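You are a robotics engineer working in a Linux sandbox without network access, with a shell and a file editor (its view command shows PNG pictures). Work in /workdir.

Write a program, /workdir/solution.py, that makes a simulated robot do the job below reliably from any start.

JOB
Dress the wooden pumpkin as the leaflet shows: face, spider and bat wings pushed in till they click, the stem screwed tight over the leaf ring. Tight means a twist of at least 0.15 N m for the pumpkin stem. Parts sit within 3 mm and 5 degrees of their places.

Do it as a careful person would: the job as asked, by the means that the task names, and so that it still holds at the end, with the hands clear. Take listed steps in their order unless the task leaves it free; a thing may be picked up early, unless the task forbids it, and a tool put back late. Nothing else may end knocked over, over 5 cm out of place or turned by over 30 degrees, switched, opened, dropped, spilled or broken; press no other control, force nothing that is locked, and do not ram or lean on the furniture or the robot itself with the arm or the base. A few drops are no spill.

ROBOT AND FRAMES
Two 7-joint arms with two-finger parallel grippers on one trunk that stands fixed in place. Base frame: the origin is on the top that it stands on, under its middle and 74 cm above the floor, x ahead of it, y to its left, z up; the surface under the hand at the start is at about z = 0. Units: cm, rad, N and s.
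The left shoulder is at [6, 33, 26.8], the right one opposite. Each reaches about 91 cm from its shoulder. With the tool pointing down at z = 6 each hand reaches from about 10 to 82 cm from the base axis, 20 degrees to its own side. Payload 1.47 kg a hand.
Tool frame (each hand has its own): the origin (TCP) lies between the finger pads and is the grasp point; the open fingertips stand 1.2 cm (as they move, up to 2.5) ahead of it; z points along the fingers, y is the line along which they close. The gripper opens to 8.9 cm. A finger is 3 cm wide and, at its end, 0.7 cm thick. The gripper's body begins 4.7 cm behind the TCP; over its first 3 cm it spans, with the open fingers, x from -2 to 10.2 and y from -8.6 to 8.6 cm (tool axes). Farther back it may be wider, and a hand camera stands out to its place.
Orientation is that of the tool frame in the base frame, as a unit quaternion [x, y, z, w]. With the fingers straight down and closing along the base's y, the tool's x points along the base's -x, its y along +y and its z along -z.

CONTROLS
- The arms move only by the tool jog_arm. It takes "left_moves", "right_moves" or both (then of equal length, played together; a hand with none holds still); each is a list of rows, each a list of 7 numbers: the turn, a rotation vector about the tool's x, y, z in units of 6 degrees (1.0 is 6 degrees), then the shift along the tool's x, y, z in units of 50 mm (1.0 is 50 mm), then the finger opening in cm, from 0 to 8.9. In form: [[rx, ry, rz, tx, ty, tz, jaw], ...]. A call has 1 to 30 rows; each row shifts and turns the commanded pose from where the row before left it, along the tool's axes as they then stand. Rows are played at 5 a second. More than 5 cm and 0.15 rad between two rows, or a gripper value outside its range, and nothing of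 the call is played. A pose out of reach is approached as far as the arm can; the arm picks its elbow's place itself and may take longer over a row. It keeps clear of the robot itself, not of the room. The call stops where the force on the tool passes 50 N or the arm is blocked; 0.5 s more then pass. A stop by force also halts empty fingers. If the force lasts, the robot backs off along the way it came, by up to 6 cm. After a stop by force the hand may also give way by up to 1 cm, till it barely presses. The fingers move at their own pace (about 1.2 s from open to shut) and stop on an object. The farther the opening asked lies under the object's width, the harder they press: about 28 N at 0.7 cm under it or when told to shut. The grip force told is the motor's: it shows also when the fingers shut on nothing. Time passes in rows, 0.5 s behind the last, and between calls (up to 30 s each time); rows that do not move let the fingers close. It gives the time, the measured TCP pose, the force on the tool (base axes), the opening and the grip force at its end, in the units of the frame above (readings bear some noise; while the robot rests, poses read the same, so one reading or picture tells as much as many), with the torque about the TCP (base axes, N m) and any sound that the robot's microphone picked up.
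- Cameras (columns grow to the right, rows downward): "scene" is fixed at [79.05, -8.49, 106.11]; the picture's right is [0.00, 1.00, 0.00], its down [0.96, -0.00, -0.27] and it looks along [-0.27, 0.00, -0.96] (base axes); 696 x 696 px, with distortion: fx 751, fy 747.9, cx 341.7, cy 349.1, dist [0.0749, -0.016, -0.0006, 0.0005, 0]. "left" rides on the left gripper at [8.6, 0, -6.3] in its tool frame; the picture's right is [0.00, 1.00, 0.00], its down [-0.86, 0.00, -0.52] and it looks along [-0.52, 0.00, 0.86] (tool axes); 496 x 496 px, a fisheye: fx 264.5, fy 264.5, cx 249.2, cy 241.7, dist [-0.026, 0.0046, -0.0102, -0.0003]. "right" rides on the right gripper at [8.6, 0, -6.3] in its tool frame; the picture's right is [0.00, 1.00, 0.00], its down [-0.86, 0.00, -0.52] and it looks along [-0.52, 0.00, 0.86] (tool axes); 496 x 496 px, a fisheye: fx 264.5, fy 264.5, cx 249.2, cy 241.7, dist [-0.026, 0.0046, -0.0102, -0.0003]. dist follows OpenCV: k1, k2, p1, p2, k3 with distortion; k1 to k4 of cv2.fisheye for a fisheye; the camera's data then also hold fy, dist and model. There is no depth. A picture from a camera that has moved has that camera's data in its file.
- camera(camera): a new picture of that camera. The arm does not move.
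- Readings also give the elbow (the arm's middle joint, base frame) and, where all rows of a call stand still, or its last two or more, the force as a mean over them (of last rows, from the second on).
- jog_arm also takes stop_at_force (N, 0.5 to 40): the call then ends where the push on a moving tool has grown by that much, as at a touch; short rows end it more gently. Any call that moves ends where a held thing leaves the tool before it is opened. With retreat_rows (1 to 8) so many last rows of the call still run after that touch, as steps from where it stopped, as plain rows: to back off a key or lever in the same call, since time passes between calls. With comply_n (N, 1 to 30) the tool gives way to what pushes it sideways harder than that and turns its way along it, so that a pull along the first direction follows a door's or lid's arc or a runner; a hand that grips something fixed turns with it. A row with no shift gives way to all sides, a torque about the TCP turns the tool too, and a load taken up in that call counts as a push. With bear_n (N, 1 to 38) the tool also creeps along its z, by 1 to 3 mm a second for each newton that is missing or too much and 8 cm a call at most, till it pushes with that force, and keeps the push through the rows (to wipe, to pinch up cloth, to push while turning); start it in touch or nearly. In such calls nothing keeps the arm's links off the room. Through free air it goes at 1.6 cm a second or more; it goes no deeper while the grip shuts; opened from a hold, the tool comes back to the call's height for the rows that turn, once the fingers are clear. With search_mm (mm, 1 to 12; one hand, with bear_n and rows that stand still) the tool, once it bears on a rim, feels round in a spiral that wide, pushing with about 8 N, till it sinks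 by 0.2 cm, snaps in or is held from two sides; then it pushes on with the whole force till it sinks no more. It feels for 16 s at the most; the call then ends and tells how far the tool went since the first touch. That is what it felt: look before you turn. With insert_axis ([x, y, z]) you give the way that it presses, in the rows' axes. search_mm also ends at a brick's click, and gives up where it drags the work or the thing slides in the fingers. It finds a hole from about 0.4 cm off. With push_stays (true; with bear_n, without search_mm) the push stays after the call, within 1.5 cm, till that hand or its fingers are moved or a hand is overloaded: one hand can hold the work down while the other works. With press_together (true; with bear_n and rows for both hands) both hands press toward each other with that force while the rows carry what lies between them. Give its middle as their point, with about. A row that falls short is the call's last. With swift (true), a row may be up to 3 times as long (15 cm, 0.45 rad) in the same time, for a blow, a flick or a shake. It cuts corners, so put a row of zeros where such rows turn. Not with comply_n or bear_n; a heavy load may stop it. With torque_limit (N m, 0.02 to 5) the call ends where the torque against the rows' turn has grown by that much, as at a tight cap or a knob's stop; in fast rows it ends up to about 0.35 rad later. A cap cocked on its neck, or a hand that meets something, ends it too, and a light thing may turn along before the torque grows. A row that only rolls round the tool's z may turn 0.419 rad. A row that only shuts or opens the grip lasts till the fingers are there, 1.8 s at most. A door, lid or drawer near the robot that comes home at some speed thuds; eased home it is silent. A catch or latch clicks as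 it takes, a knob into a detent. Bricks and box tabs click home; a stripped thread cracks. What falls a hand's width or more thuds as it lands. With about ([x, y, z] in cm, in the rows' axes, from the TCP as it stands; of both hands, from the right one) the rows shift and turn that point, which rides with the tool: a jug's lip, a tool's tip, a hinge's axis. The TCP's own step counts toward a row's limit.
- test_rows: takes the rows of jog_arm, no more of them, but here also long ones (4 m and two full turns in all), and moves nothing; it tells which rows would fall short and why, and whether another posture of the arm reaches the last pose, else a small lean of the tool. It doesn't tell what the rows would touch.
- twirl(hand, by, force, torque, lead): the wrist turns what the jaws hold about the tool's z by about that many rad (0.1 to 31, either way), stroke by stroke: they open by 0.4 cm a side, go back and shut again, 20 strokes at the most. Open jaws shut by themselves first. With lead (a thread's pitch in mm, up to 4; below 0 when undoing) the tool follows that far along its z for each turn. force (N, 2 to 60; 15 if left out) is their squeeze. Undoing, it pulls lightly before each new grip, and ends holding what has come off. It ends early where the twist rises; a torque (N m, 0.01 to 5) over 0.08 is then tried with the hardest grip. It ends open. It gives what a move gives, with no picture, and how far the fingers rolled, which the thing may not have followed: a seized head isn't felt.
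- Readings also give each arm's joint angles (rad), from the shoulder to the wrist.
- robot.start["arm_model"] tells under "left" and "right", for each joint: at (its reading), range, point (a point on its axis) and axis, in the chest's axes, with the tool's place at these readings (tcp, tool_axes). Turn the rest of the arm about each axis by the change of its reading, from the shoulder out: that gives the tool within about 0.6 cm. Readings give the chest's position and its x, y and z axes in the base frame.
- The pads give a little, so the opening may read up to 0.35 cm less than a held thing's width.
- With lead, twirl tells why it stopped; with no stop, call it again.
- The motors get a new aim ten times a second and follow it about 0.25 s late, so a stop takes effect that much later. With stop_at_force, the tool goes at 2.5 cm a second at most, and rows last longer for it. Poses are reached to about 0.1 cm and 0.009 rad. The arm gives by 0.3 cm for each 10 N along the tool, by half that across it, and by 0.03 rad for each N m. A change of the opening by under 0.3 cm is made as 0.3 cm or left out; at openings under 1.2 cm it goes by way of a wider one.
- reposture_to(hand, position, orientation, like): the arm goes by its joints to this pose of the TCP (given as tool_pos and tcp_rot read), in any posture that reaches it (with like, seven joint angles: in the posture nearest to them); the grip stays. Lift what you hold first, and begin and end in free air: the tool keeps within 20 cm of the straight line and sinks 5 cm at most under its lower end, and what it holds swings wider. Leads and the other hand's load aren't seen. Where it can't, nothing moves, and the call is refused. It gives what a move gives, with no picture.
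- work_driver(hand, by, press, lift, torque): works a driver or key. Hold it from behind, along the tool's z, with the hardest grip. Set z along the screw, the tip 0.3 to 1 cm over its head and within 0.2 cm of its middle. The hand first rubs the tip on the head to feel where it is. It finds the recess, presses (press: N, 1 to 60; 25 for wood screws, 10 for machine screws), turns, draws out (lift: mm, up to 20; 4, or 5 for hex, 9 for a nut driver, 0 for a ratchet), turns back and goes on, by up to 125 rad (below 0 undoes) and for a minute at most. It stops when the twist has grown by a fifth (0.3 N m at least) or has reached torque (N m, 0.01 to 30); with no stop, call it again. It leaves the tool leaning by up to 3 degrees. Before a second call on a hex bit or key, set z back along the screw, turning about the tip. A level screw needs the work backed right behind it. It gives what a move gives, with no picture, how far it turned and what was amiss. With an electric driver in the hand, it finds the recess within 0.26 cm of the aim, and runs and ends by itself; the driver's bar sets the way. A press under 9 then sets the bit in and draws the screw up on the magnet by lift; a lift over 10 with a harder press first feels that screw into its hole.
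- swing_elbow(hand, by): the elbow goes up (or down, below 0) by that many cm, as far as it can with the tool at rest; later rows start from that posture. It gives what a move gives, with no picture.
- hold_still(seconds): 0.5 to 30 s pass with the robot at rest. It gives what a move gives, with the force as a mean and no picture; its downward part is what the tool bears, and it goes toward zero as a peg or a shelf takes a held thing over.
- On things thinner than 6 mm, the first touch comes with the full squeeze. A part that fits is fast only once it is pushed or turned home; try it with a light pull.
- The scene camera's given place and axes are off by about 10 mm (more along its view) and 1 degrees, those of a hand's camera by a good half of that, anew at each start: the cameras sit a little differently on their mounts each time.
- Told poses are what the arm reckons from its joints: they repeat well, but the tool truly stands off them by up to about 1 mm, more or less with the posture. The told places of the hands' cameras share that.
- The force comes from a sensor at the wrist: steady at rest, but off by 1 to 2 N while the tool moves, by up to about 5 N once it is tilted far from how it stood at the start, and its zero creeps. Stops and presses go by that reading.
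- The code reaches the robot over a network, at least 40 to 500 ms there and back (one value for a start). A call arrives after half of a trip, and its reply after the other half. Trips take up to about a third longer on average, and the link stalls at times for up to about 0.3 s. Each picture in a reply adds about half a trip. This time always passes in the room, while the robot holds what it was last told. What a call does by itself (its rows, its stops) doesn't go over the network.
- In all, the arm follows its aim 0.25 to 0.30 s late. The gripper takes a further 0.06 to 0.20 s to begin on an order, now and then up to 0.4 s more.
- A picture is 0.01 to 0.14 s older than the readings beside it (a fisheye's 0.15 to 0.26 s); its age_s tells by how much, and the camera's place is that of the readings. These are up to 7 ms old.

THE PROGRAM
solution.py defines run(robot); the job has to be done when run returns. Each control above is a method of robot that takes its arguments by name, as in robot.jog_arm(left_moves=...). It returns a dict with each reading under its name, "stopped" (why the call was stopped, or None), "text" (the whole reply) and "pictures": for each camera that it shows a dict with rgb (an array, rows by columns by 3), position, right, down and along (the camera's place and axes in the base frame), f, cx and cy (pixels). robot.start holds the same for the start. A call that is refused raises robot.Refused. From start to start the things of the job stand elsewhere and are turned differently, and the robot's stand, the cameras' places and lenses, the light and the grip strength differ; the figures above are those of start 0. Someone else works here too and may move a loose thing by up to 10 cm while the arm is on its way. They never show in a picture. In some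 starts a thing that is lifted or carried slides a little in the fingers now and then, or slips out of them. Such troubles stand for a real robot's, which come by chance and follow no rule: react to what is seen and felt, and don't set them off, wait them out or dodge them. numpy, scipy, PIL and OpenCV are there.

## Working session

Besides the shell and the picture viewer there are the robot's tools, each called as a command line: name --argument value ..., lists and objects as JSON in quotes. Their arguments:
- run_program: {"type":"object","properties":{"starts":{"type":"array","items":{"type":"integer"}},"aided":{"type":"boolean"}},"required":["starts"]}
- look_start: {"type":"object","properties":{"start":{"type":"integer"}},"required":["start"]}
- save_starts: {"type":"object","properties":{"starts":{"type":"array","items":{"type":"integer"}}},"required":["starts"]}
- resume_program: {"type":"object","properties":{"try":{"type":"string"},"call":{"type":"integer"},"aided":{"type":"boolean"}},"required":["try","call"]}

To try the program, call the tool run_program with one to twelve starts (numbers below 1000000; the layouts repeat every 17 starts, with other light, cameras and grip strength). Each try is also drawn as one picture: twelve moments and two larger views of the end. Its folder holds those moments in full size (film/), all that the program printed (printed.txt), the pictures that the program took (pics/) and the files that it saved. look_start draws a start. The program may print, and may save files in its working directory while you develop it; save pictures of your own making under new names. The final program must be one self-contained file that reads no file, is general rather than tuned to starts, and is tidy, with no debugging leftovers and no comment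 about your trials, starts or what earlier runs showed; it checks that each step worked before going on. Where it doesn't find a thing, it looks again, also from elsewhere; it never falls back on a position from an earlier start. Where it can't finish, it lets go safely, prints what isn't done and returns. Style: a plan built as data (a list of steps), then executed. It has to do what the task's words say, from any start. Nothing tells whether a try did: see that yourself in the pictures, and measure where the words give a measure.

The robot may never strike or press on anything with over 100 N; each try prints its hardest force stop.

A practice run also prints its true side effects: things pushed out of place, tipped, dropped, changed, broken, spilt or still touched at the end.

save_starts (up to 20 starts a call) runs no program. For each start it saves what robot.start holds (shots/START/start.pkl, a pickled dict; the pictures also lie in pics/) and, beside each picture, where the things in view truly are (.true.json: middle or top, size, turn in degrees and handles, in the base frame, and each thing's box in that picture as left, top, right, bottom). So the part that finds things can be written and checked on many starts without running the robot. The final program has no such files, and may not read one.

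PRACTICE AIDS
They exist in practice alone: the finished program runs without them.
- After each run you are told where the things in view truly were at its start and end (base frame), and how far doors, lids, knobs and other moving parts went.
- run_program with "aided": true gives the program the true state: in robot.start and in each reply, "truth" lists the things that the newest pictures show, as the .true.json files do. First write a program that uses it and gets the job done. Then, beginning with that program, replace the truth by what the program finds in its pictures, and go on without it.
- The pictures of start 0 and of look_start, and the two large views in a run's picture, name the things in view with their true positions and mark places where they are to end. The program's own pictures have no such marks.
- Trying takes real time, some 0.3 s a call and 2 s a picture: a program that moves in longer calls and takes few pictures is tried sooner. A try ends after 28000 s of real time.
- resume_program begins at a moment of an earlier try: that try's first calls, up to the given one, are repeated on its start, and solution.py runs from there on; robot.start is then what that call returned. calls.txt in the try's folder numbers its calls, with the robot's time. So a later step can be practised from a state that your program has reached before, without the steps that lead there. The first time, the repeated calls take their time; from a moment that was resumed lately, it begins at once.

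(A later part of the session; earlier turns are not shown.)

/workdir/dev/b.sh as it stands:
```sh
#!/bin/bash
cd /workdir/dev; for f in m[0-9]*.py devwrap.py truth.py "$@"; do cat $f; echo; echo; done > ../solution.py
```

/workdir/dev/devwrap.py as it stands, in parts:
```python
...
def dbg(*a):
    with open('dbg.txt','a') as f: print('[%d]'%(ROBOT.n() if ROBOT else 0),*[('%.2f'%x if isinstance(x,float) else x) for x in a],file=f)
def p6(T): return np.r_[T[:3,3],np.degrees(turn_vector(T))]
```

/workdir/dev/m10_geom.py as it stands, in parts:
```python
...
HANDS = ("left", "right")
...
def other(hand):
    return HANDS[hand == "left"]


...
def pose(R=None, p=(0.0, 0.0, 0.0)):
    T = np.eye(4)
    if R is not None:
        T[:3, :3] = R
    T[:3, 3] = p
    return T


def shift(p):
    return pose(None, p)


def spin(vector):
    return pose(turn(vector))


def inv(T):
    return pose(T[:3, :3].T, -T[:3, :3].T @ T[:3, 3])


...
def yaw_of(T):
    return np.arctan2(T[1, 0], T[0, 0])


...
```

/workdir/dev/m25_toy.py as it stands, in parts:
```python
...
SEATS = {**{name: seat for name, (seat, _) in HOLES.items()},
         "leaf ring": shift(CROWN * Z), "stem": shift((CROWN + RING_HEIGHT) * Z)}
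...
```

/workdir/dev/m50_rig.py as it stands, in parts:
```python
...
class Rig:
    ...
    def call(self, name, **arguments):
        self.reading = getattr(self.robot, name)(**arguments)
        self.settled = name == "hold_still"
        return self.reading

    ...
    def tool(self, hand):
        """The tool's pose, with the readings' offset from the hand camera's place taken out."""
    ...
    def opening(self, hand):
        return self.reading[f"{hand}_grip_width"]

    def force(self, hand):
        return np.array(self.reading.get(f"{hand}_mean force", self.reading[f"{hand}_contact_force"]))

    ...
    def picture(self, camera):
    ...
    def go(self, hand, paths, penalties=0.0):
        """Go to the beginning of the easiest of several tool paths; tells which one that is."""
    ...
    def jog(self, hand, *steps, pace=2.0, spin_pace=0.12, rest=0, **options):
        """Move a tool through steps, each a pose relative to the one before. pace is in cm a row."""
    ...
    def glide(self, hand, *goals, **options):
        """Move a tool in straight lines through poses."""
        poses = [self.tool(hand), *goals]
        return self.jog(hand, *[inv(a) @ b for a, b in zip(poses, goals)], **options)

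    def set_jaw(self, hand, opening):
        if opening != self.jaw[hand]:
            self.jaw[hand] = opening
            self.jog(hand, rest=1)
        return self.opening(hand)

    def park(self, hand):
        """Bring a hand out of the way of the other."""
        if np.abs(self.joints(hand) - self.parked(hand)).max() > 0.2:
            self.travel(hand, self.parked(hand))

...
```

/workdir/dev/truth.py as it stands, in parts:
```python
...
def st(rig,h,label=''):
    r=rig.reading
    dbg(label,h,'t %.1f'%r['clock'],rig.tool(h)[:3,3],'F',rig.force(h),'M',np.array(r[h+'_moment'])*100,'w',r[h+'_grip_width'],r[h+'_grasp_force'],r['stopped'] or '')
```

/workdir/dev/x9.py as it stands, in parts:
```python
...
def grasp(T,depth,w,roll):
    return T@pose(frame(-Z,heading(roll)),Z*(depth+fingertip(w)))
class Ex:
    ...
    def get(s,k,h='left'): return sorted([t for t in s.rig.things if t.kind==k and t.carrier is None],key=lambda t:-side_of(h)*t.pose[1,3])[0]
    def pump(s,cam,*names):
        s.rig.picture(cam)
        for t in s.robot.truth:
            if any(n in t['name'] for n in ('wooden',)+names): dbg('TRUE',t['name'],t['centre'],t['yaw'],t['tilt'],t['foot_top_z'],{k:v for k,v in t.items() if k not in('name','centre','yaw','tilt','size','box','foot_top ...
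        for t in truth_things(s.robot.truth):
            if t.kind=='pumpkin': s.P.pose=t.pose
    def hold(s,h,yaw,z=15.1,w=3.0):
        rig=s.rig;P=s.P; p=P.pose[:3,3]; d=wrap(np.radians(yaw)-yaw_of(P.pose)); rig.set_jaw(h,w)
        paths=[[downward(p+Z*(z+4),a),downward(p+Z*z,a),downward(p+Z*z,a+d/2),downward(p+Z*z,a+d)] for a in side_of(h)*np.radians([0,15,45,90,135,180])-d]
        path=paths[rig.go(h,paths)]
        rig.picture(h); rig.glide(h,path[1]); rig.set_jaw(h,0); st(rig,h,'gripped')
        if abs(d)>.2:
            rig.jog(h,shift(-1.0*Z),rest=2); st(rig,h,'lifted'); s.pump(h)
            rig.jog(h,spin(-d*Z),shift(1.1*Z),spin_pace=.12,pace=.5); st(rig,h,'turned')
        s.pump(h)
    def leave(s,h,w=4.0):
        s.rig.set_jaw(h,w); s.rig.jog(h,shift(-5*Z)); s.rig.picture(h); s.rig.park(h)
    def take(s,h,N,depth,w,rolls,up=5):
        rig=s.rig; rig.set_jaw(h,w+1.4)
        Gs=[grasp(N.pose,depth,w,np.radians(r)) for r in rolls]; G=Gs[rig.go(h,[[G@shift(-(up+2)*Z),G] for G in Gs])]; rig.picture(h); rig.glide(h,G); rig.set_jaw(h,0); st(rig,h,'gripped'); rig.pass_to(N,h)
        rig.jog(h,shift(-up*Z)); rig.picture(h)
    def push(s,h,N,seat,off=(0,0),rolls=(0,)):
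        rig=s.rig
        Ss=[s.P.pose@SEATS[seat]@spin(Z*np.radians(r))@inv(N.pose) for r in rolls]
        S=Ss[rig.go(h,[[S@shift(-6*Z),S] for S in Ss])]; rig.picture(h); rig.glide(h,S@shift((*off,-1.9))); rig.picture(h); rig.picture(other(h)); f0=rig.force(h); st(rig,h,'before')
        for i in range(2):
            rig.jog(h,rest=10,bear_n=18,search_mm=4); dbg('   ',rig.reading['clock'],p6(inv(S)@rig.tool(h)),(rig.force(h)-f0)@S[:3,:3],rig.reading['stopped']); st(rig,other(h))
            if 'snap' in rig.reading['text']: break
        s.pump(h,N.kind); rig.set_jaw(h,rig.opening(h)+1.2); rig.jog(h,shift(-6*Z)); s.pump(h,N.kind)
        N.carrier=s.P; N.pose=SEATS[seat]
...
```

resume_program --try "012_start2" --call 129 --aided true

```text
start 2: the program ran to its end; ended at 282 s after 34 calls; force stops 0; side effects: pumpkin stem is still touched; picture: runs/013_start2/film.png
truly, at the start (base frame, cm): wooden pumpkin middle [57.4, 7.3, 7.1], turned 110.0 degrees; pumpkin leaf ring middle [53.0, 28.5, 2.7], turned 90.0 degrees; pumpkin nose middle [58.0, -21.5, 2.1], turned 90.0 degrees; pumpkin mouth middle [60.5, 28.5, 2.1], turned 90.0 degrees; pumpkin eye middle [60.0, -12.5, 2.1], turned 90.0 degrees; pumpkin eye middle [32.0, 30.4, 1.5], turned 26.0 degrees; pumpkin stem middle [44.5, 28.5, 4.0], turned 90.0 degrees; toy spider middle [67.7, -10.4, 1.3], turned 103.0 degrees; bat wing middle [44.6, -21.5, 4.9], turned 90.0 degrees; bat wing middle [43.1, 38.5, 4.9], turned 90.0 degrees; pumpkin leaflet middle [23.3, 0.7, 13.3], turned 83.0 degrees; right pumpkin parts board middle [52.0, 33.0, 1.1], turned 90.0 degrees; left pumpkin parts board middle [52.0, -17.0, 1.1], turned 90.0 degrees
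truly, at the end (base frame, cm): wooden pumpkin middle [58.2, 8.8, 7.1], turned -41.0 degrees; pumpkin leaf ring middle [58.1, 8.8, 12.7], turned 16.0 degrees; pumpkin nose middle [54.6, 4.6, 7.5], turned -40.0 degrees; pumpkin mouth middle [60.5, 28.5, 2.1], turned 90.0 degrees; pumpkin eye middle [57.6, 3.6, 9.4], turned -42.0 degrees; pumpkin eye middle [32.0, 30.4, 1.5], turned 26.0 degrees; pumpkin stem middle [58.1, 8.7, 14.9], turned -47.0 degrees; toy spider middle [67.7, -10.4, 1.3], turned 103.0 degrees; bat wing middle [44.6, -21.5, 4.9], turned 90.0 degrees; bat wing middle [43.1, 38.5, 4.9], turned 90.0 degrees; right pumpkin parts board middle [52.0, 33.0, 1.1], turned 90.0 degrees; left pumpkin parts board middle [52.0, -17.0, 1.1], turned 90.0 degrees; pumpkin leaflet middle [23.3, 0.7, 13.3], turned 83.0 degrees
real 187 s, in calls 187 s, pictures 12
```

```bash
cd /workdir && cat runs/013*/dbg.txt
```

```text
[1] TRUE wooden pumpkin [57.5, 9.0, 7.1] -8.00 0 [0.0, 14.2] {}
[1] TRUE pumpkin stem [57.5, 8.9, 15.6] 100.00 0 [13.8, 17.4] {}
[2]    <twirl> fingers rolled: 6.283 | strokes: 3
[2]  left t 196.6 [57.55  8.79 17.7 ] F [-0.04 -0.29 -0.7 ] M [2. 3. 0.] w 3.84 0.00 
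[4] TRUE wooden pumpkin [57.5, 8.9, 7.1] -18.00 0 [0.0, 14.2] {}
[4] TRUE pumpkin leaf ring [57.4, 8.9, 12.7] 39.00 0 [12.2, 13.1] {}
[4] TRUE pumpkin stem [57.5, 8.8, 15.3] 100.00 0 [13.5, 17.1] {}
[5]    <twirl> fingers rolled: 6.283 | strokes: 3
[5]  left t 227.4 [57.41  8.69 17.35] F [ 0.1  -0.06 -0.47] M [-3.  2.  0.] w 3.88 0.00 
[7] TRUE wooden pumpkin [57.5, 8.8, 7.1] -19.00 0 [0.0, 14.2] {}
[7] TRUE pumpkin leaf ring [57.5, 8.8, 12.7] 38.00 0 [12.2, 13.1] {}
[7] TRUE pumpkin stem [57.5, 8.8, 15.0] 99.00 0 [13.2, 16.8] {}
[8]    <twirl> fingers rolled: 1.484 | strokes: 3 | stopped: the twist at the wrist rose to the torque asked for
[8]  left t 253.2 [57.44  8.58 17.23] F [ 0.42  0.31 -0.31] M [-5.  4.  0.] w 3.84 0.10 the twist at the wrist rose to the torque asked for
[10] TRUE wooden pumpkin [57.5, 8.7, 7.1] -27.00 0 [0.0, 14.2] {}
[10] TRUE pumpkin leaf ring [57.4, 8.7, 12.7] 30.00 0 [12.2, 13.1] {}
[10] TRUE pumpkin stem [57.5, 8.6, 14.9] -31.00 0 [13.1, 16.7] {}
[10] [ 0.2   0.38  0.28  1.73 -0.12  1.04 -0.72]
[11]  left t 256.5 [57.57  8.62 17.28] F [-5.93  3.83 15.63] M [ 6. 28.  3.] w 2.60 27.80 
[11] -76.58
[13] TRUE wooden pumpkin [57.6, 8.8, 7.1] -30.00 0 [0.0, 14.2] {}
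[13] TRUE pumpkin stem [57.6, 8.7, 14.9] -34.00 0 [13.1, 16.7] {}
[14]  left t 260.4 [57.75  8.68 17.2 ] F [-2.22  4.07 15.19] M [ 0. 24.  8.] w 2.60 28.00 
[14] -81.86
[16] TRUE wooden pumpkin [57.8, 8.8, 7.1] -34.00 0 [0.0, 14.2] {}
[16] TRUE pumpkin stem [57.8, 8.7, 14.9] -38.00 0 [13.1, 16.7] {}
[17]  left t 263.9 [57.81  8.59 17.15] F [-0.78  2.87 15.56] M [-9. 30. 13.] w 2.60 27.70 
[17] -87.71
[19] TRUE wooden pumpkin [57.9, 8.8, 7.1] -35.00 0 [0.0, 14.2] {}
[19] TRUE pumpkin stem [57.8, 8.7, 14.9] -40.00 0 [13.1, 16.7] {}
[20]  left t 267.5 [57.8   8.54 17.12] F [ 1.58  1.49 14.93] M [-9. 36. 13.] w 2.56 27.60 
[20] -93.55
[22] TRUE wooden pumpkin [57.9, 8.8, 7.1] -35.00 0 [0.0, 14.2] {}
[22] TRUE pumpkin stem [57.8, 8.7, 14.9] -40.00 0 [13.1, 16.7] {}
[23]  left t 270.6 [57.8   8.54 17.11] F [-0.08  2.38 15.23] M [-2. 36.  6.] w 2.52 27.80 
[23] -99.39
[25] TRUE wooden pumpkin [57.9, 8.8, 7.1] -35.00 0 [0.0, 14.2] {}
[25] TRUE pumpkin stem [57.8, 8.7, 14.9] -40.00 0 [13.1, 16.7] {}
[26]  left t 273.8 [57.78  8.53 17.09] F [ 1.45  1.11 14.82] M [ 0. 34.  6.] w 2.44 27.50 
[26] -104.93
[28] TRUE wooden pumpkin [57.9, 8.8, 7.1] -35.00 0 [0.0, 14.2] {}
[28] TRUE pumpkin stem [57.8, 8.7, 14.9] -40.00 0 [13.1, 16.7] {}
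[29]    <jog_arm> stopped in row 4 (left hand): the torque grew by the amount asked; the commanded pose is now the measured one
[29]  left t 277.3 [57.78  8.51 17.08] F [0.9 0.5 0.2] M [-14.  16.   4.] w 2.40 27.30 stopped in row 4 (left hand): the torque grew by the amount asked; the commanded pose is now the measured one
[29] -109.61
[31] TRUE wooden pumpkin [57.9, 8.8, 7.1] -35.00 0 [0.0, 14.2] {}
[31] TRUE pumpkin stem [57.8, 8.7, 14.9] -41.00 0 [13.1, 16.7] {}
[32]  left t 280.4 [58.06  8.5  17.07] F [-2.02  3.24 14.74] M [ 4. 39. 22.] w 2.44 28.30 
[32] -114.97
[34] TRUE wooden pumpkin [58.2, 8.8, 7.1] -41.00 0 [0.0, 14.2] {}
[34] TRUE pumpkin stem [58.1, 8.7, 14.9] -47.00 0 [13.1, 16.7] {}
```

```bash
cd /workdir/dev && python - <<'E'
s=open('x9.py').read()
s=s.replace("def hold(s,h,yaw,z=15.1","def hold(s,h,yaw,z=14.85")
s=s.replace("""st(rig,h,'turned')
        s.pump(h)""","""st(rig,h,'turned')
        rig.jog(h,rest=6,bear_n=25,push_stays=True); st(rig,h,'pressed')
        s.pump(h)""")
a=s.index("        for i in range(2):"); b=s.index("        s.pump(h,N.kind); rig.set_jaw")
s=s[:a]+"""        def rep(): dbg('   ',rig.reading['clock'],p6(inv(S)@rig.tool(h)),(rig.force(h)-f0)@S[:3,:3],'holder',rig.tool(other(h))[:3,3],rig.force(other(h)))
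        rig.jog(h,shift(2.0*Z),pace=.15,stop_at_force=6); rep()
        if (inv(S)@rig.tool(h))[2,3]<-1: rig.jog(h,rest=10,bear_n=8,search_mm=4); rep()
        for i in range(8):
            if 'snap' in rig.reading['text']: break
            rig.jog(h,shift(.15*Z),rest=2); rep()
"""+s[b:]
open('x9.py','w').write(s)
E
cat > e11.py <<'E'
def main(robot):
    e=Ex(robot,5); rig=e.rig
    for h in HANDS: rig.park(h)
    e.hold('right',170)
    for k,seat,w,off in (('mouth','mouth',1.9,(0,0)),('eye','left eye',2.66,(.35,0)),):
        N=e.get(k,'left'); e.take('left',N,.45,w,[0,180]); e.push('left',N,seat,off)
    N=e.get('wing','left'); e.take('left',N,1.5,1.2,[90],7)
    e.leave('right'); e.hold('right',90); e.push('left',N,'left wing')
    rig.park('left'); e.leave('right'); e.hold('left',90)
    N=e.get('wing','right'); e.take('right',N,1.5,1.2,[90],7); e.push('right',N,'right wing'); rig.park('right')
    e.leave('left'); e.hold('left',-132)
    N=e.get('spider','right'); e.take('right',N,.35,2.6,[0]); e.push('right',N,'spider',rolls=(0,180,-90))
E
./b.sh x9.py e11.py; python fake.py 5 300
```

```text
real 0 s, in calls 0 s, pictures 5
pped left t 29.7 [58.4  25.8   5.15] F [0. 0. 0.] M [0. 0. 0.] w 1.80 0 
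[24] Traceback (most recent call last):
  File "<string>", line 1003, in run
  File "<string>", line 1013, in main
  File "<string>", line 991, in push
  File "<string>", line 867, in go
Setback: the left arm cannot get there
```

run_program --starts '[5]' --aided true

```text
start 5: the program ran to its end; ended at 328 s after 206 calls; force stops 0; side effects: pumpkin toy is still touched; picture: runs/014_start5/film.png
truly, at the start (base frame, cm): wooden pumpkin middle [55.5, 6.4, 7.1], turned 43.0 degrees; pumpkin leaf ring middle [50.9, 26.0, 2.7], turned 88.0 degrees; pumpkin nose middle [37.9, -6.8, 0.9], turned 145.0 degrees; pumpkin mouth middle [58.4, 25.8, 2.1], turned 88.0 degrees; pumpkin eye middle [62.2, -29.5, 1.4], turned -7.0 degrees; pumpkin eye middle [57.7, 35.9, 2.1], turned 88.0 degrees; pumpkin stem middle [42.4, 26.3, 4.0], turned 88.0 degrees; toy spider middle [51.0, -12.5, 2.4], turned 90.0 degrees; bat wing middle [44.6, -21.5, 4.9], turned 90.0 degrees; bat wing middle [41.3, 36.3, 4.9], turned 88.0 degrees; right pumpkin parts board middle [50.1, 30.6, 1.1], turned 88.0 degrees; left pumpkin parts board middle [52.0, -17.0, 1.1], turned 90.0 degrees; pumpkin leaflet middle [20.9, -0.2, 13.3], turned 80.0 degrees
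truly, at the end (base frame, cm): wooden pumpkin middle [56.3, 5.4, 7.1], turned -128.0 degrees; pumpkin leaf ring middle [50.9, 26.0, 2.7], turned 88.0 degrees; pumpkin nose middle [37.9, -6.8, 0.9], turned 145.0 degrees; pumpkin mouth middle [50.7, 9.8, 5.1], turned -128.0 degrees; pumpkin eye middle [62.2, -29.5, 1.4], turned -7.0 degrees; pumpkin eye middle [51.1, 5.8, 9.4], turned -128.0 degrees; pumpkin stem middle [42.4, 26.3, 4.0], turned 88.0 degrees; toy spider middle [56.6, -0.5, 10.7], turned 3.0 degrees; bat wing middle [62.2, 13.7, 9.6], turned 142.0 degrees; bat wing middle [49.6, -2.3, 9.6], turned -38.0 degrees; left pumpkin parts board middle [52.0, -17.0, 1.1], turned 90.0 degrees; right pumpkin parts board middle [50.0, 30.6, 1.1], turned 88.0 degrees; pumpkin leaflet middle [20.9, -0.2, 13.3], turned 80.0 degrees
real 532 s, in calls 531 s, pictures 49
```

```bash
cd /workdir && cat runs/014*/dbg.txt
```

```text
[8] gripped right t 15.1 [55.5   6.38 14.83] F [-0.23 -0.01  0.29] M [2. 0. 0.] w 0.96 26.60 
[9] lifted right t 16.5 [55.48  6.33 15.78] F [-0.13 -0.35 -8.54] M [ 4. -1. -1.] w 0.92 27.00 
[11] TRUE wooden pumpkin [55.5, 6.3, 8.0] 40.00 1 [0.8, 15.2] {}
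[12] turned right t 23.8 [55.54  6.39 14.88] F [-0.1 -1.  -4.6] M [7. 3. 0.] w 0.92 27.20 
[13] pressed right t 26.0 [55.68  6.52 14.91] F [-5.08 -4.88 12.12] M [-14.  10.  -1.] w 0.92 26.40 
[15] TRUE wooden pumpkin [55.7, 6.3, 7.2] 164.00 1 [-0.1, 14.4] {}
[21] gripped left t 37.2 [58.39 25.82  5.14] F [-0.15  0.   -0.11] M [-1. -2.  0.] w 2.40 27.00 
[32] before left t 48.8 [58.74 17.06  7.9 ] F [ 0.37  0.27 -0.09] M [-5.  2. -4.] w 2.40 27.40 
[33]    <jog_arm> stopped in row 7 (left hand): the force on the tool changed by as much as was asked
[33]     52.10 [-0.01  0.   -1.51 -0.03 -0.12 -0.17] [-0.41 -0.07 -0.47] holder [55.68  6.47 14.76] [-6.1 -6.5 15.6]
[34]    <jog_arm> the left tool went since the first touch: [-0.44, -1.08, -0.92] | stopped in row 10 (left hand): it sank and bears again, or is held from two sides; the commanded pose is now the measured one
[34]     57.10 [-0.07 -0.2  -0.05  0.65  0.83 -0.36] [-1.16 -0.54 -5.2 ] holder [55.72  6.38 14.73] [-6.56 -7.41 15.72]
[35]     58.60 [-0.05 -0.22 -0.06  0.67  0.93 -0.31] [-1.08  0.3  -2.72] holder [55.72  6.38 14.73] [-5.98 -7.49 15.63]
[36]     60.10 [-0.05 -0.22 -0.04  0.59  0.87 -0.45] [-2.69  1.34 -6.36] holder [55.72  6.38 14.73] [-6.12 -7.65 15.57]
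[37]     61.60 [-0.06 -0.22 -0.04  0.64  0.88 -0.46] [-3.18  1.18 -7.59] holder [55.72  6.38 14.73] [-6.28 -7.78 15.61]
[38]     63.00 [-0.06 -0.23 -0.04  0.59  0.87 -0.45] [-4.32  2.21 -9.74] holder [55.72  6.37 14.73] [-6.24 -7.75 15.55]
[39]     64.50 [-0.05 -0.23 -0.04  0.59  0.87 -0.45] [ -5.59   3.37 -11.92] holder [55.72  6.38 14.73] [-6.17 -7.69 15.49]
[40]     66.00 [-0.05 -0.24 -0.03  0.59  0.87 -0.45] [ -7.26   4.31 -14.96] holder [55.72  6.38 14.73] [-6.14 -7.68 15.44]
[41]     67.50 [-0.05 -0.25 -0.03  0.74  0.87 -0.47] [ -8.39   5.24 -17.07] holder [55.72  6.38 14.73] [-6.02 -7.56 15.37]
[42]     69.00 [-0.04 -0.24 -0.02  0.74  0.87 -0.47] [ -8.88   5.14 -18.27] holder [55.72  6.38 14.73] [-6.16 -7.65 15.43]
[44] TRUE wooden pumpkin [55.7, 6.2, 7.1] 165.00 0 [0.0, 14.2] {}
[44] TRUE pumpkin mouth [57.6, 13.1, 5.1] 165.00 58 [3.2, 6.9] {}
[48] TRUE wooden pumpkin [55.8, 6.2, 7.1] 166.00 0 [0.0, 14.2] {}
[48] TRUE pumpkin mouth [57.6, 13.1, 5.1] 166.00 58 [3.3, 6.9] {}
[55] gripped left t 86.8 [57.71 35.97  5.1 ] F [-0.08  0.14 -0.18] M [ 0. -1.  0.] w 2.64 27.10 
[66] before left t 98.5 [55.25 14.87 12.14] F [ 0.18  0.46 -0.42] M [-10.   2.  -1.] w 2.64 27.10 
[67]    <jog_arm> stopped in row 6 (left hand): the force on the tool changed by as much as was asked
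[67]     101.80 [ 0.36  0.01 -1.62 -0.14  0.38 -0.3 ] [-0.38 -0.14 -0.82] holder [55.72  6.37 14.72] [-5.4 -7.2 15.8]
[68]    <jog_arm> the left tool went since the first touch: [-0.71, -1.13, -1.01] | heard: snap | stopped in row 10 (left hand): it sank and bears again, or is held from two sides; the commanded pose is now the measured one
[68]     109.40 [ 0.   -0.17  0.01  0.71 -0.26 -0.05] [-0.57  0.76 -6.24] holder [55.77  6.35 14.71] [-5.1  -7.15 15.58]
[70] TRUE wooden pumpkin [55.8, 6.2, 7.1] 166.00 0 [0.0, 14.2] {}
[70] TRUE pumpkin eye [62.2, -29.5, 1.4] -7.00 94 [-0.6, 3.4] {}
[70] TRUE pumpkin eye [54.0, 11.1, 9.4] 167.00 58 [7.5, 11.4] {}
[74] TRUE wooden pumpkin [55.8, 6.2, 7.1] 166.00 0 [0.0, 14.2] {}
[74] TRUE pumpkin eye [62.2, -29.5, 1.4] -7.00 94 [-0.6, 3.4] {}
[74] TRUE pumpkin eye [54.0, 11.1, 9.4] 167.00 58 [7.5, 11.4] {}
[80] gripped left t 126.5 [41.66 36.22  6.22] F [-0.09  0.36  0.07] M [-5.  0. -1.] w 1.20 26.60 
[94] gripped right t 147.6 [55.72  6.17 14.84] F [-1.33 -0.67  0.67] M [9. 6. 1.] w 0.96 26.70 
[95] lifted right t 149.1 [55.75  6.17 15.9 ] F [ 0.05 -0.49 -8.27] M [0. 1. 0.] w 0.96 26.90 
[97] TRUE wooden pumpkin [55.9, 6.3, 8.1] 166.00 0 [0.9, 15.3] {}
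[98] turned right t 154.9 [55.85  6.16 14.9 ] F [ 0.5 -0.6 -5.9] M [7. 5. 0.] w 0.96 26.90 
[99] pressed right t 157.0 [56.01  6.16 14.84] F [-3.62 -5.31 11.6 ] M [-14.   9.  -3.] w 0.96 27.00 
[101] TRUE wooden pumpkin [56.2, 6.1, 7.1] 93.00 0 [0.0, 14.3] {}
[108] before left t 167.0 [55.97 19.29 10.82] F [ 0.27  0.31 -0.16] M [-5.  2. -4.] w 1.20 27.00 
[109]    <jog_arm> stopped in row 8 (left hand): the force on the tool changed by as much as was asked
[109]     170.70 [-0.11 -0.02 -1.33 -0.07 -0.08  0.02] [-0.74  0.33 -0.55] holder [56.01  6.13 14.75] [-4.6 -6.7 14.8]
[110]    <jog_arm> the left tool went since the first touch: [0.04, -1.21, -0.64] | heard: snap | stopped in row 10 (left hand): it sank and bears again, or is held from two sides; the commanded pose is now the measured one
[110]     174.60 [-0.17  0.03  0.04 -0.02 -0.04 -0.05] [-0.91  1.5  -4.39] holder [56.02  6.15 14.73] [-4.41 -6.21 14.72]
[112] TRUE wooden pumpkin [56.2, 6.1, 7.1] 93.00 0 [0.0, 14.2] {}
[112] TRUE bat wing [44.6, -21.5, 4.9] 90.00 0 [0.6, 9.2] {}
[112] TRUE bat wing [56.1, 16.2, 9.6] -177.00 65 [5.6, 13.6] {}
[116] TRUE wooden pumpkin [56.2, 6.1, 7.1] 93.00 0 [0.0, 14.2] {}
[116] TRUE bat wing [44.6, -21.5, 4.9] 90.00 0 [0.6, 9.2] {}
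[116] TRUE bat wing [56.1, 16.2, 9.6] -177.00 65 [5.6, 13.6] {}
[119]    <jog_arm> stopped in row 3 (right hand): the held thing left the tool; the commanded pose is now the measured one
[129] gripped left t 204.3 [56.28  6.12 14.79] F [-0.08  1.4   0.19] M [ 0.  4. -1.] w 0.96 26.90 
[130] pressed left t 206.4 [56.4   6.06 14.73] F [-7.82  6.97 19.41] M [22. 37. -2.] w 0.96 26.90 
[132] TRUE wooden pumpkin [56.3, 6.0, 7.1] 93.00 0 [-0.1, 14.3] {}
[138] gripped right t 220.4 [ 44.96 -21.49   6.24] F [-0.37 -0.36  0.55] M [ 5. -6.  1.] w 1.20 27.80 
[148] before right t 231.6 [57.46 -7.17 10.88] F [-1.58 -0.3   1.83] M [-27. -12. -21.] w 1.20 27.10 
[149]    <jog_arm> stopped in row 8 (right hand): the force on the tool changed by as much as was asked
[149]     235.20 [-0.17  0.02 -1.27 -0.01 -0.06  0.02] [-0.86 -0.17 -0.58] holder [56.39  6.06 14.74] [-9.9  9.  24.9]
[150]    <jog_arm> the right tool went since the first touch: [-0.17, 1.12, -0.62] | stopped in row 10 (right hand): it sank and bears again, or is held from two sides; the commanded pose is now the measured one
[150]     239.40 [-0.21 -0.02  0.01 -0.1   0.52  0.15] [-0.38 -1.71 -5.53] holder [56.44  6.09 14.69] [-9.84  9.27 24.75]
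[151]     240.90 [-0.22  0.01  0.01 -0.06  0.7   0.07] [ 0.34 -1.6  -2.68] holder [56.44  6.08 14.7 ] [-8.71  9.   24.29]
[152]     242.40 [-0.22  0.02  0.02 -0.17  0.59  0.1 ] [ 0.18 -3.08 -5.78] holder [56.44  6.09 14.69] [-9.01  9.18 24.34]
[153]     243.90 [-0.24  0.03  0.   -0.06  0.7   0.07] [ 1.36 -4.75 -8.52] holder [56.44  6.08 14.69] [-8.82  8.91 24.22]
[154]     245.40 [-0.25  0.03  0.02 -0.02  0.74  0.  ] [  1.83  -5.23 -10.62] holder [56.44  6.09 14.69] [-8.96  9.06 24.26]
[155]     246.90 [-0.26  0.05  0.02  0.05  0.81  0.04] [  2.27  -6.54 -12.67] holder [56.44  6.08 14.69] [-8.81  8.94 24.16]
[156]    <jog_arm> heard: snap
[156]     248.40 [-0.22  0.03  0.11 -0.17  0.59  0.1 ] [  2.47  -6.55 -13.93] holder [56.44  6.08 14.69] [-8.72  8.87 24.15]
[158] TRUE wooden pumpkin [56.3, 6.0, 7.1] 93.00 0 [0.0, 14.2] {}
[158] TRUE bat wing [57.3, -4.1, 9.6] 3.00 65 [5.6, 13.6] {}
[158] TRUE bat wing [56.3, 16.2, 9.6] -177.00 65 [5.6, 13.6] {}
[162] TRUE wooden pumpkin [56.3, 6.0, 7.1] 93.00 0 [0.0, 14.2] {}
[162] TRUE bat wing [57.3, -4.1, 9.6] 3.00 65 [5.6, 13.6] {}
[162] TRUE bat wing [56.3, 16.2, 9.6] -177.00 65 [5.6, 13.6] {}
[174] gripped left t 278.0 [56.35  5.89 14.83] F [-0.57  0.49  0.1 ] M [1. 6. 0.] w 0.96 27.10 
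[175] lifted left t 279.6 [56.3   5.83 15.85] F [-0.02  0.33 -9.13] M [-5.  1.  0.] w 0.96 27.20 
[177] TRUE wooden pumpkin [56.3, 6.0, 8.1] 93.00 0 [1.0, 15.2] {}
[178] turned left t 287.1 [56.38  5.83 14.88] F [-0.3  0.2 -7. ] M [-1. -2.  1.] w 0.96 26.50 
[179] pressed left t 289.2 [56.59  5.74 14.9 ] F [-5.67  3.09 11.69] M [21. 18. -2.] w 0.96 27.20 
[181] TRUE wooden pumpkin [56.3, 5.6, 7.2] -132.00 1 [-0.1, 14.5] {}
[187] gripped right t 300.1 [ 51.03 -12.46   5.07] F [-0.07 -0.48  0.46] M [ 6. -2.  1.] w 2.60 27.00 
[198] before right t 313.2 [56.4  -3.27 14.59] F [-1.21 -0.11  1.41] M [-13. -14. -10.] w 2.60 27.10 
[199]    <jog_arm> stopped in row 10 (right hand): the force on the tool changed by as much as was asked
[199]     317.20 [ 0.03  0.13 -1.21 -0.16  0.14 -0.17] [0.4  1.55 0.19] holder [56.47  5.63 14.78] [-6.4  2.  14.5]
[200]    <jog_arm> the right tool went since the first touch: [0.03, 0.01, -0.1] | heard: snap | stopped in row 10 (right hand): it sank and bears again, or is held from two sides; the commanded pose is now the measured one
[200]     320.50 [ 0.19  0.21  0.11 -0.02  0.1  -0.28] [-0.08  2.97 -3.24] holder [56.51  5.6  14.73] [-6.48  1.55 14.5 ]
[202] TRUE wooden pumpkin [56.3, 5.4, 7.1] -128.00 0 [0.0, 14.2] {}
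[202] TRUE toy spider [56.6, -0.5, 10.7] 3.00 38 [8.4, 12.9] {}
[206] TRUE wooden pumpkin [56.3, 5.4, 7.1] -128.00 0 [0.0, 14.2] {}
[206] TRUE toy spider [56.6, -0.5, 10.7] 3.00 38 [8.4, 12.9] {}
```

```bash
cd /workdir/dev
cat > e12.py <<'E'
def main(robot):
    e=Ex(robot,5); rig=e.rig; h='left'; rig.jaw={'left':0,'right':0}; S=rig.tool(h)
    def rep(): dbg('   ',rig.reading['clock'],p6(inv(S)@rig.tool(h)),(rig.force(h))@S[:3,:3],'holder',rig.tool(other(h))[:3,3],rig.force(other(h)))
    rep()
    for kw in (dict(bear_n=25,comply_n=2,push_stays=True),dict(bear_n=25,push_stays=True)):
        try: rig.jog('right',rest=15,**kw); rep(); dbg(p6(rig.tool('right')))
        except robot.Refused: pass
    e.pump(h,'mouth')
    for kw in (dict(bear_n=14,comply_n=3),dict(bear_n=20,comply_n=3),dict(bear_n=26)):
        try: rig.jog(h,rest=15,push_stays=True,**kw); rep(); e.pump(h,'mouth')
        except robot.Refused: pass
    rig.jog(h,shift(-.3*Z),rest=2); rep()
    for i in range(10): rig.jog(h,shift(-.15*Z),rest=2); rep()
    e.pump(h,'mouth')
    for i in range(14): rig.jog(h,shift(.15*Z+.05*(rig.force(h)@S[:3,:3])*(1,1,0)),rest=2); rep()
    e.pump(h,'mouth')
E
./b.sh x9.py e12.py
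```

```text
(no output)
```

resume_program --try "014_start5" --call 34 --aided true

```text
start 5: the program ran to its end; ended at 126 s after 42 calls; force stops 0; side effects: pumpkin toy is still touched; pumpkin mouth is still touched; picture: runs/015_start5/film.png
truly, at the start (base frame, cm): wooden pumpkin middle [55.5, 6.4, 7.1], turned 43.0 degrees; pumpkin leaf ring middle [50.9, 26.0, 2.7], turned 88.0 degrees; pumpkin nose middle [37.9, -6.8, 0.9], turned 145.0 degrees; pumpkin mouth middle [58.4, 25.8, 2.1], turned 88.0 degrees; pumpkin eye middle [62.2, -29.5, 1.4], turned -7.0 degrees; pumpkin eye middle [57.7, 35.9, 2.1], turned 88.0 degrees; pumpkin stem middle [42.4, 26.3, 4.0], turned 88.0 degrees; toy spider middle [51.0, -12.5, 2.4], turned 90.0 degrees; bat wing middle [44.6, -21.5, 4.9], turned 90.0 degrees; bat wing middle [41.3, 36.3, 4.9], turned 88.0 degrees; right pumpkin parts board middle [50.1, 30.6, 1.1], turned 88.0 degrees; left pumpkin parts board middle [52.0, -17.0, 1.1], turned 90.0 degrees; pumpkin leaflet middle [20.9, -0.2, 13.3], turned 80.0 degrees
truly, at the end (base frame, cm): wooden pumpkin middle [55.7, 6.1, 7.1], turned 165.0 degrees; pumpkin leaf ring middle [50.9, 26.0, 2.7], turned 88.0 degrees; pumpkin nose middle [37.9, -6.8, 0.9], turned 145.0 degrees; pumpkin mouth middle [57.5, 13.0, 5.1], turned 165.0 degrees; pumpkin eye middle [62.2, -29.5, 1.4], turned -7.0 degrees; pumpkin eye middle [57.7, 35.9, 2.1], turned 88.0 degrees; pumpkin stem middle [42.4, 26.3, 4.0], turned 88.0 degrees; toy spider middle [51.0, -12.5, 2.4], turned 90.0 degrees; bat wing middle [44.6, -21.5, 4.9], turned 90.0 degrees; bat wing middle [41.3, 36.3, 4.9], turned 88.0 degrees; right pumpkin parts board middle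 [50.0, 30.6, 1.1], turned 88.0 degrees; left pumpkin parts board middle [52.0, -17.0, 1.1], turned 90.0 degrees; pumpkin leaflet middle [20.9, -0.2, 13.3], turned 80.0 degrees
real 155 s, in calls 155 s, pictures 6
```

```bash
cd /workdir && cat runs/015*/dbg.txt
```

```text
[0]     57.10 [0. 0. 0. 0. 0. 0.] [-0.8  -0.87 -5.46] holder [55.79  6.38 14.79] [-6.56 -7.41 15.72]
[1]     61.00 [ 0.01  0.01 -0.01  0.    0.    0.  ] [-0.51 -0.31 -0.65] holder [55.76  6.35 14.78] [-0.13 -1.49 15.91]
[1] [ 55.76   6.35  14.78   0.36 179.2    0.54]
[2]     64.90 [ 0.01  0.01 -0.01  0.    0.    0.  ] [-0.48 -0.28 -0.54] holder [55.76  6.35 14.78] [ 0.05 -1.2  16.64]
[2] [ 55.76   6.35  14.78   0.36 179.2    0.54]
[4] TRUE wooden pumpkin [55.7, 6.2, 7.1] 165.00 0 [0.0, 14.2] {}
[4] TRUE pumpkin mouth [57.6, 13.1, 5.1] 165.00 58 [3.3, 6.9] {}
[5]     70.80 [ 0.1  -0.14 -0.07  0.1   0.24 -0.16] [ -2.92   1.55 -12.81] holder [55.76  6.34 14.79] [-0.07 -1.25 16.55]
[7] TRUE wooden pumpkin [55.7, 6.2, 7.1] 165.00 0 [0.0, 14.2] {}
[7] TRUE pumpkin mouth [57.6, 13.1, 5.1] 165.00 58 [3.3, 6.9] {}
[8]     76.60 [ 0.11 -0.1  -0.03  0.28  0.73 -0.08] [ -2.3    1.69 -19.02] holder [55.76  6.33 14.79] [-0.78 -2.22 16.8 ]
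[10] TRUE wooden pumpkin [55.7, 6.2, 7.1] 165.00 0 [0.0, 14.2] {}
[10] TRUE pumpkin mouth [57.6, 13.1, 5.1] 165.00 58 [3.2, 6.9] {}
[11]     82.60 [ 0.22 -0.07  0.48  0.28  0.86 -0.14] [ -2.68   2.9  -24.53] holder [55.76  6.33 14.79] [-1.55 -3.25 17.24]
[13] TRUE wooden pumpkin [55.7, 6.2, 7.1] 165.00 0 [0.0, 14.2] {}
[13] TRUE pumpkin mouth [57.6, 13.1, 5.1] 165.00 58 [3.2, 6.9] {}
[14]     86.20 [ 0.23 -0.06  0.48  0.28  0.74  0.07] [ -0.65   2.07 -21.68] holder [55.76  6.33 14.79] [-1.18 -2.96 17.15]
[15]     87.70 [ 0.23 -0.06  0.48  0.3   0.78  0.23] [  0.59   0.89 -20.17] holder [55.76  6.33 14.79] [-1.55 -3.36 17.33]
[16]     89.20 [ 0.21 -0.05  0.47  0.4   0.77  0.22] [  1.73   0.11 -17.27] holder [55.76  6.33 14.79] [-1.58 -3.46 17.42]
[17]     90.70 [ 0.2  -0.05  0.48  0.38  0.67  0.17] [  0.41  -0.29 -15.69] holder [55.76  6.33 14.79] [-1.53 -3.41 17.43]
[18]     92.20 [ 0.2  -0.06  0.48  0.28  0.68  0.17] [  0.96  -0.07 -14.58] holder [55.76  6.33 14.79] [-1.53 -3.42 17.41]
[19]     93.70 [ 0.18 -0.06  0.47  0.4   0.72  0.32] [  2.17  -1.15 -12.43] holder [55.76  6.33 14.79] [-1.61 -3.48 17.49]
[20]     95.20 [ 0.18 -0.05  0.46  0.3   0.78  0.23] [ 3.65 -1.98 -9.29] holder [55.76  6.33 14.79] [-1.62 -3.54 17.55]
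[21]     96.70 [ 0.16 -0.04  0.46  0.4   0.77  0.22] [ 4.83 -2.92 -7.08] holder [55.76  6.33 14.79] [-1.62 -3.58 17.58]
[22]     98.20 [ 0.16 -0.04  0.46  0.3   0.78  0.23] [ 5.45 -2.8  -5.82] holder [55.76  6.33 14.79] [-1.62 -3.62 17.59]
[23]     99.70 [ 0.13 -0.03  0.46  0.39  0.83  0.12] [ 6.53 -3.9  -3.69] holder [55.75  6.33 14.79] [-1.66 -3.65 17.65]
[24]     101.10 [ 0.08 -0.03  0.45  0.29  0.84  0.13] [ 7.23 -4.56 -0.88] holder [55.74  6.34 14.78] [-1.98 -3.68 17.71]
[26] TRUE wooden pumpkin [55.7, 6.2, 7.1] 166.00 0 [0.0, 14.2] {}
[26] TRUE pumpkin mouth [57.5, 13.1, 5.1] 165.00 58 [3.3, 6.9] {}
[27]     104.50 [ 0.12 -0.07  0.47  0.12 -0.08  0.18] [-2.6   0.02 -6.92] holder [55.74  6.33 14.78] [-1.99 -3.56 17.62]
[28]     106.10 [ 0.11 -0.09  0.48  0.03  0.09  0.14] [-2.33  0.72 -8.63] holder [55.74  6.33 14.78] [-2.02 -3.51 17.58]
[29]     107.60 [ 0.07 -0.08  0.48  0.22  0.44  0.19] [ 0.99 -0.16 -8.4 ] holder [55.74  6.33 14.78] [-2.05 -3.51 17.56]
[30]     109.10 [ 0.09 -0.09  0.49  0.11  0.3   0.24] [ -1.35   1.09 -10.96] holder [55.74  6.33 14.78] [-1.96 -3.46 17.51]
[31]     110.70 [ 0.1  -0.08  0.49  0.12  0.45  0.19] [ -1.09   1.59 -13.63] holder [55.74  6.33 14.78] [-1.99 -3.51 17.52]
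[32]     112.20 [ 0.09 -0.07  0.49  0.21  0.49  0.09] [ -1.68   0.88 -15.46] holder [55.74  6.33 14.78] [-2.02 -3.54 17.51]
[33]     113.60 [ 0.07 -0.06  0.5   0.39  0.68  0.18] [  0.29  -0.28 -15.82] holder [55.74  6.33 14.78] [-2.04 -3.51 17.53]
[34]     115.20 [ 0.07 -0.07  0.5   0.39  0.68  0.18] [ -0.54   0.62 -17.83] holder [55.74  6.33 14.78] [-2.01 -3.46 17.51]
[35]     116.60 [ 0.07 -0.07  0.5   0.29  0.7   0.18] [ -1.69   1.79 -20.03] holder [55.74  6.33 14.78] [-1.99 -3.44 17.5 ]
[36]     118.20 [ 0.11 -0.06  0.49  0.4   0.78  0.23] [  0.21   0.44 -21.27] holder [55.74  6.33 14.78] [-1.99 -3.46 17.5 ]
[37]     119.70 [ 0.12 -0.06  0.48  0.4   0.78  0.23] [ -1.05   0.95 -24.1 ] holder [55.74  6.33 14.78] [-2.01 -3.5  17.47]
[38]     121.20 [ 0.12 -0.06  0.49  0.4   0.78  0.23] [ -1.39   0.59 -25.26] holder [55.74  6.32 14.78] [-2.16 -3.66 17.59]
[39]     122.70 [ 0.08 -0.02  0.55  0.4   0.99  0.09] [  1.16  -0.32 -25.34] holder [55.71  6.27 14.79] [-2.32 -4.29 17.77]
[40]     124.20 [ 0.09 -0.02  0.58  0.4   0.99  0.09] [  0.34   0.63 -27.59] holder [55.7   6.25 14.79] [-2.59 -4.77 17.88]
[42] TRUE wooden pumpkin [55.7, 6.1, 7.1] 165.00 0 [0.0, 14.2] {}
[42] TRUE pumpkin mouth [57.5, 13.0, 5.1] 165.00 57 [3.2, 6.9] {}
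```

```bash
cd /workdir/dev && cat > e12.py <<'E'
def main(robot):
    e=Ex(robot,5); rig=e.rig; h='left'; rig.jaw={'left':0,'right':0}; S=rig.tool(h)
    def rep(): dbg('   ',rig.reading['clock'],p6(inv(S)@rig.tool(h)),(rig.force(h))@S[:3,:3],'holder',rig.tool(other(h))[:3,3],rig.force(other(h)))
    rig.jog('right',rest=30,bear_n=35,comply_n=2,push_stays=True); rep()
    rig.set_jaw(h,3.6); rig.jog(h,shift(-1.5*Z)); rig.set_jaw(h,0); rep(); e.pump(h,'mouth')
    rig.jog(h,shift(1.2*Z),pace=.1,stop_at_force=3); rep()
    for i in range(16):
        rig.jog(h,shift(.15*Z+.03*(rig.force(h)@S[:3,:3])*(1,1,0)),rest=2); rep()
        if 'snap' in rig.reading['text'] or np.linalg.norm(rig.force(h))>38: break
    e.pump(h,'mouth')
    rig.jog(h,shift(-4*Z)); e.pump(h,'mouth')
E
./b.sh x9.py e12.py
```

```text
(no output)
```

resume_program --try "014_start5" --call 34 --aided true

```text
start 5: the program ran to its end; ended at 97 s after 24 calls; force stops 0; side effects: pumpkin toy is still touched; picture: runs/016_start5/film.png
truly, at the start (base frame, cm): wooden pumpkin middle [55.5, 6.4, 7.1], turned 43.0 degrees; pumpkin leaf ring middle [50.9, 26.0, 2.7], turned 88.0 degrees; pumpkin nose middle [37.9, -6.8, 0.9], turned 145.0 degrees; pumpkin mouth middle [58.4, 25.8, 2.1], turned 88.0 degrees; pumpkin eye middle [62.2, -29.5, 1.4], turned -7.0 degrees; pumpkin eye middle [57.7, 35.9, 2.1], turned 88.0 degrees; pumpkin stem middle [42.4, 26.3, 4.0], turned 88.0 degrees; toy spider middle [51.0, -12.5, 2.4], turned 90.0 degrees; bat wing middle [44.6, -21.5, 4.9], turned 90.0 degrees; bat wing middle [41.3, 36.3, 4.9], turned 88.0 degrees; right pumpkin parts board middle [50.1, 30.6, 1.1], turned 88.0 degrees; left pumpkin parts board middle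 [52.0, -17.0, 1.1], turned 90.0 degrees; pumpkin leaflet middle [20.9, -0.2, 13.3], turned 80.0 degrees
truly, at the end (base frame, cm): wooden pumpkin middle [55.7, 6.2, 7.1], turned 166.0 degrees; pumpkin leaf ring middle [50.9, 26.0, 2.7], turned 88.0 degrees; pumpkin nose middle [37.9, -6.8, 0.9], turned 145.0 degrees; pumpkin mouth middle [57.5, 13.0, 5.0], turned 166.0 degrees; pumpkin eye middle [62.2, -29.5, 1.4], turned -7.0 degrees; pumpkin eye middle [57.7, 35.9, 2.1], turned 88.0 degrees; pumpkin stem middle [42.4, 26.3, 4.0], turned 88.0 degrees; toy spider middle [51.0, -12.5, 2.4], turned 90.0 degrees; bat wing middle [44.6, -21.5, 4.9], turned 90.0 degrees; bat wing middle [41.3, 36.3, 4.9], turned 88.0 degrees; right pumpkin parts board middle [50.0, 30.6, 1.1], turned 88.0 degrees; left pumpkin parts board middle [52.0, -17.0, 1.1], turned 90.0 degrees; pumpkin leaflet middle [20.9, -0.2, 13.3], turned 80.0 degrees
real 90 s, in calls 89 s, pictures 3
```

```bash
cd /workdir && cat runs/016*/dbg.txt
```

```text
[1]     64.00 [ 0.01  0.01 -0.01  0.1  -0.01 -0.01] [-0.5  -0.5  -0.44] holder [55.76  6.34 14.78] [-1.58 -2.47 25.53]
[4]     68.30 [-0.02 -0.03 -1.53  0.11  0.09  0.05] [ 0.07 -0.35 -0.2 ] holder [55.77  6.34 14.78] [-1.11 -1.96 26.29]
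[6] TRUE wooden pumpkin [55.7, 6.2, 7.1] 165.00 0 [0.0, 14.2] {}
[6] TRUE pumpkin mouth [57.6, 13.1, 5.1] 165.00 58 [3.3, 6.9] {}
[7]    <jog_arm> stopped in row 8 (left hand): the force on the tool changed by as much as was asked
[7]     72.80 [ 0.12 -0.06 -0.98  0.15  0.08  0.05] [-0.05 -0.44  0.05] holder [55.77  6.34 14.78] [-1.1 -2.  26.4]
[8]     74.40 [ 0.06 -0.14 -0.96  0.16  0.18  0.11] [ 0.29  0.25 -2.37] holder [55.77  6.34 14.78] [-1.06 -2.   26.3 ]
[9]     76.00 [ 0.07 -0.14 -0.96  0.15  0.08  0.05] [-0.45 -0.02 -4.56] holder [55.77  6.34 14.78] [-1.04 -1.95 26.31]
[10]     77.40 [ 0.1  -0.14 -0.96  0.15  0.08  0.05] [-1.38  0.54 -7.26] holder [55.77  6.34 14.78] [-0.99 -1.92 26.26]
[11]     78.90 [ 0.09 -0.14 -0.95  0.17  0.34  0.06] [-0.87  1.33 -8.91] holder [55.77  6.34 14.78] [-1.   -1.89 26.23]
[12]     80.50 [ 0.1  -0.13 -0.95  0.32  0.33  0.04] [ -1.43   0.61 -10.75] holder [55.77  6.34 14.78] [-0.99 -1.92 26.25]
[13]     82.10 [ 0.1  -0.14 -0.94  0.32  0.33  0.04] [ -2.52   1.49 -13.01] holder [55.77  6.34 14.78] [-0.94 -1.87 26.22]
[14]     83.60 [ 0.08 -0.13 -0.95  0.33  0.48 -0.  ] [ -0.51   0.41 -13.31] holder [55.77  6.34 14.78] [-0.97 -1.91 26.23]
[15]     85.10 [ 0.08 -0.13 -0.95  0.5   0.52  0.13] [ -1.64   0.94 -16.25] holder [55.77  6.34 14.78] [-0.88 -1.9  26.17]
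[16]     86.70 [ 0.07 -0.13 -0.94  0.5   0.73 -0.02] [ -0.71   1.2  -17.57] holder [55.77  6.34 14.78] [-0.93 -1.92 26.2 ]
[17]     88.20 [ 0.06 -0.12 -0.93  0.52  0.78  0.14] [ -0.93   0.77 -18.5 ] holder [55.77  6.34 14.78] [-0.91 -1.93 26.2 ]
[18]     89.70 [ 0.06 -0.11 -0.93  0.62  0.76  0.13] [ -2.29   1.31 -21.41] holder [55.77  6.34 14.78] [-0.9  -1.93 26.21]
[19]    <jog_arm> heard: snap
[19]     91.20 [ 0.04 -0.07 -0.84  0.68  0.92  0.07] [ -0.04   0.25 -20.97] holder [55.77  6.34 14.78] [-0.92 -1.93 26.24]
[21] TRUE wooden pumpkin [55.7, 6.2, 7.1] 165.00 0 [0.0, 14.2] {}
[21] TRUE pumpkin mouth [57.5, 13.0, 5.0] 166.00 58 [3.2, 6.9] {}
[24] TRUE wooden pumpkin [55.7, 6.2, 7.1] 166.00 0 [0.0, 14.2] {}
[24] TRUE pumpkin mouth [57.5, 13.0, 5.0] 166.00 58 [3.2, 6.8] {}
```

```bash
cd /workdir/dev && grep -n twirl ../runs/013*/calls.txt; cat > e13.py <<'E'
def main(robot):
    e=Ex(robot,2); rig=e.rig; h='left'; rig.jaw[h]=3.85
    e.pump(h,'stem')
    G=grasp(e.P.pose@SEATS['nose'],.4,1.8,0); rig.set_jaw('right',3.0)
    rig.go('right',[[G@shift(-5*Z),G]]); rig.picture('right'); rig.glide('right',G); rig.set_jaw('right',0); st(rig,'right')
    def rel():
        rig.picture(h); y={t['name']:t for t in robot.truth}; a,b=y['pumpkin stem'],y['wooden pumpkin']
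        dbg('    rel',(a['yaw']-b['yaw']+180)%360-180,b['yaw'],a['centre'],'tool %.1f'%np.degrees(yaw_of(rig.tool(h))),rig.reading[h+'_moment'],rig.force(h),rig.opening(h),rig.force('right'))
    rel()
    rig.call('twirl',hand=h,by=6.28,lead=3,force=15,torque=0.25); st(rig,h); dbg(list(rig.reading)[:8]); rel()
    rig.set_jaw(h,0); rel()
    for i in range(14):
        rig.jog(h,spin(-Z*.045),rest=2); rel()
    for i in range(26):
        rig.jog(h,spin(Z*.06),rest=2); rel()
E
./b.sh x9.py e13.py
```

```text
131:131 196.6 s twirl
134:134 227.4 s twirl
137:137 253.2 s twirl
```

resume_program --try "013_start2" --call 134 --aided true

```text
start 2: the program ran to its end; ended at 370 s after 135 calls; force stops 0; side effects: pumpkin nose is still touched; pumpkin stem is still touched; picture: runs/017_start2/film.png
truly, at the start (base frame, cm): wooden pumpkin middle [57.4, 7.3, 7.1], turned 110.0 degrees; pumpkin leaf ring middle [53.0, 28.5, 2.7], turned 90.0 degrees; pumpkin nose middle [58.0, -21.5, 2.1], turned 90.0 degrees; pumpkin mouth middle [60.5, 28.5, 2.1], turned 90.0 degrees; pumpkin eye middle [60.0, -12.5, 2.1], turned 90.0 degrees; pumpkin eye middle [32.0, 30.4, 1.5], turned 26.0 degrees; pumpkin stem middle [44.5, 28.5, 4.0], turned 90.0 degrees; toy spider middle [67.7, -10.4, 1.3], turned 103.0 degrees; bat wing middle [44.6, -21.5, 4.9], turned 90.0 degrees; bat wing middle [43.1, 38.5, 4.9], turned 90.0 degrees; pumpkin leaflet middle [23.3, 0.7, 13.3], turned 83.0 degrees; right pumpkin parts board middle [52.0, 33.0, 1.1], turned 90.0 degrees; left pumpkin parts board middle [52.0, -17.0, 1.1], turned 90.0 degrees
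truly, at the end (base frame, cm): wooden pumpkin middle [57.7, 8.6, 7.1], turned -23.0 degrees; pumpkin leaf ring middle [57.6, 8.5, 12.7], turned 33.0 degrees; pumpkin nose middle [55.5, 3.5, 7.5], turned -23.0 degrees; pumpkin mouth middle [60.5, 28.5, 2.1], turned 90.0 degrees; pumpkin eye middle [58.6, 3.5, 9.5], turned -25.0 degrees; pumpkin eye middle [32.0, 30.4, 1.5], turned 26.0 degrees; pumpkin stem middle [57.6, 8.5, 14.9], turned -32.0 degrees; toy spider middle [67.7, -10.4, 1.3], turned 103.0 degrees; bat wing middle [43.1, 38.5, 4.9], turned 90.0 degrees; left pumpkin parts board middle [52.0, -17.0, 1.1], turned 90.0 degrees; right pumpkin parts board middle [52.0, 33.0, 1.1], turned 90.0 degrees; pumpkin leaflet middle [23.3, 0.7, 13.3], turned 83.0 degrees
real 319 s, in calls 319 s, pictures 45
```

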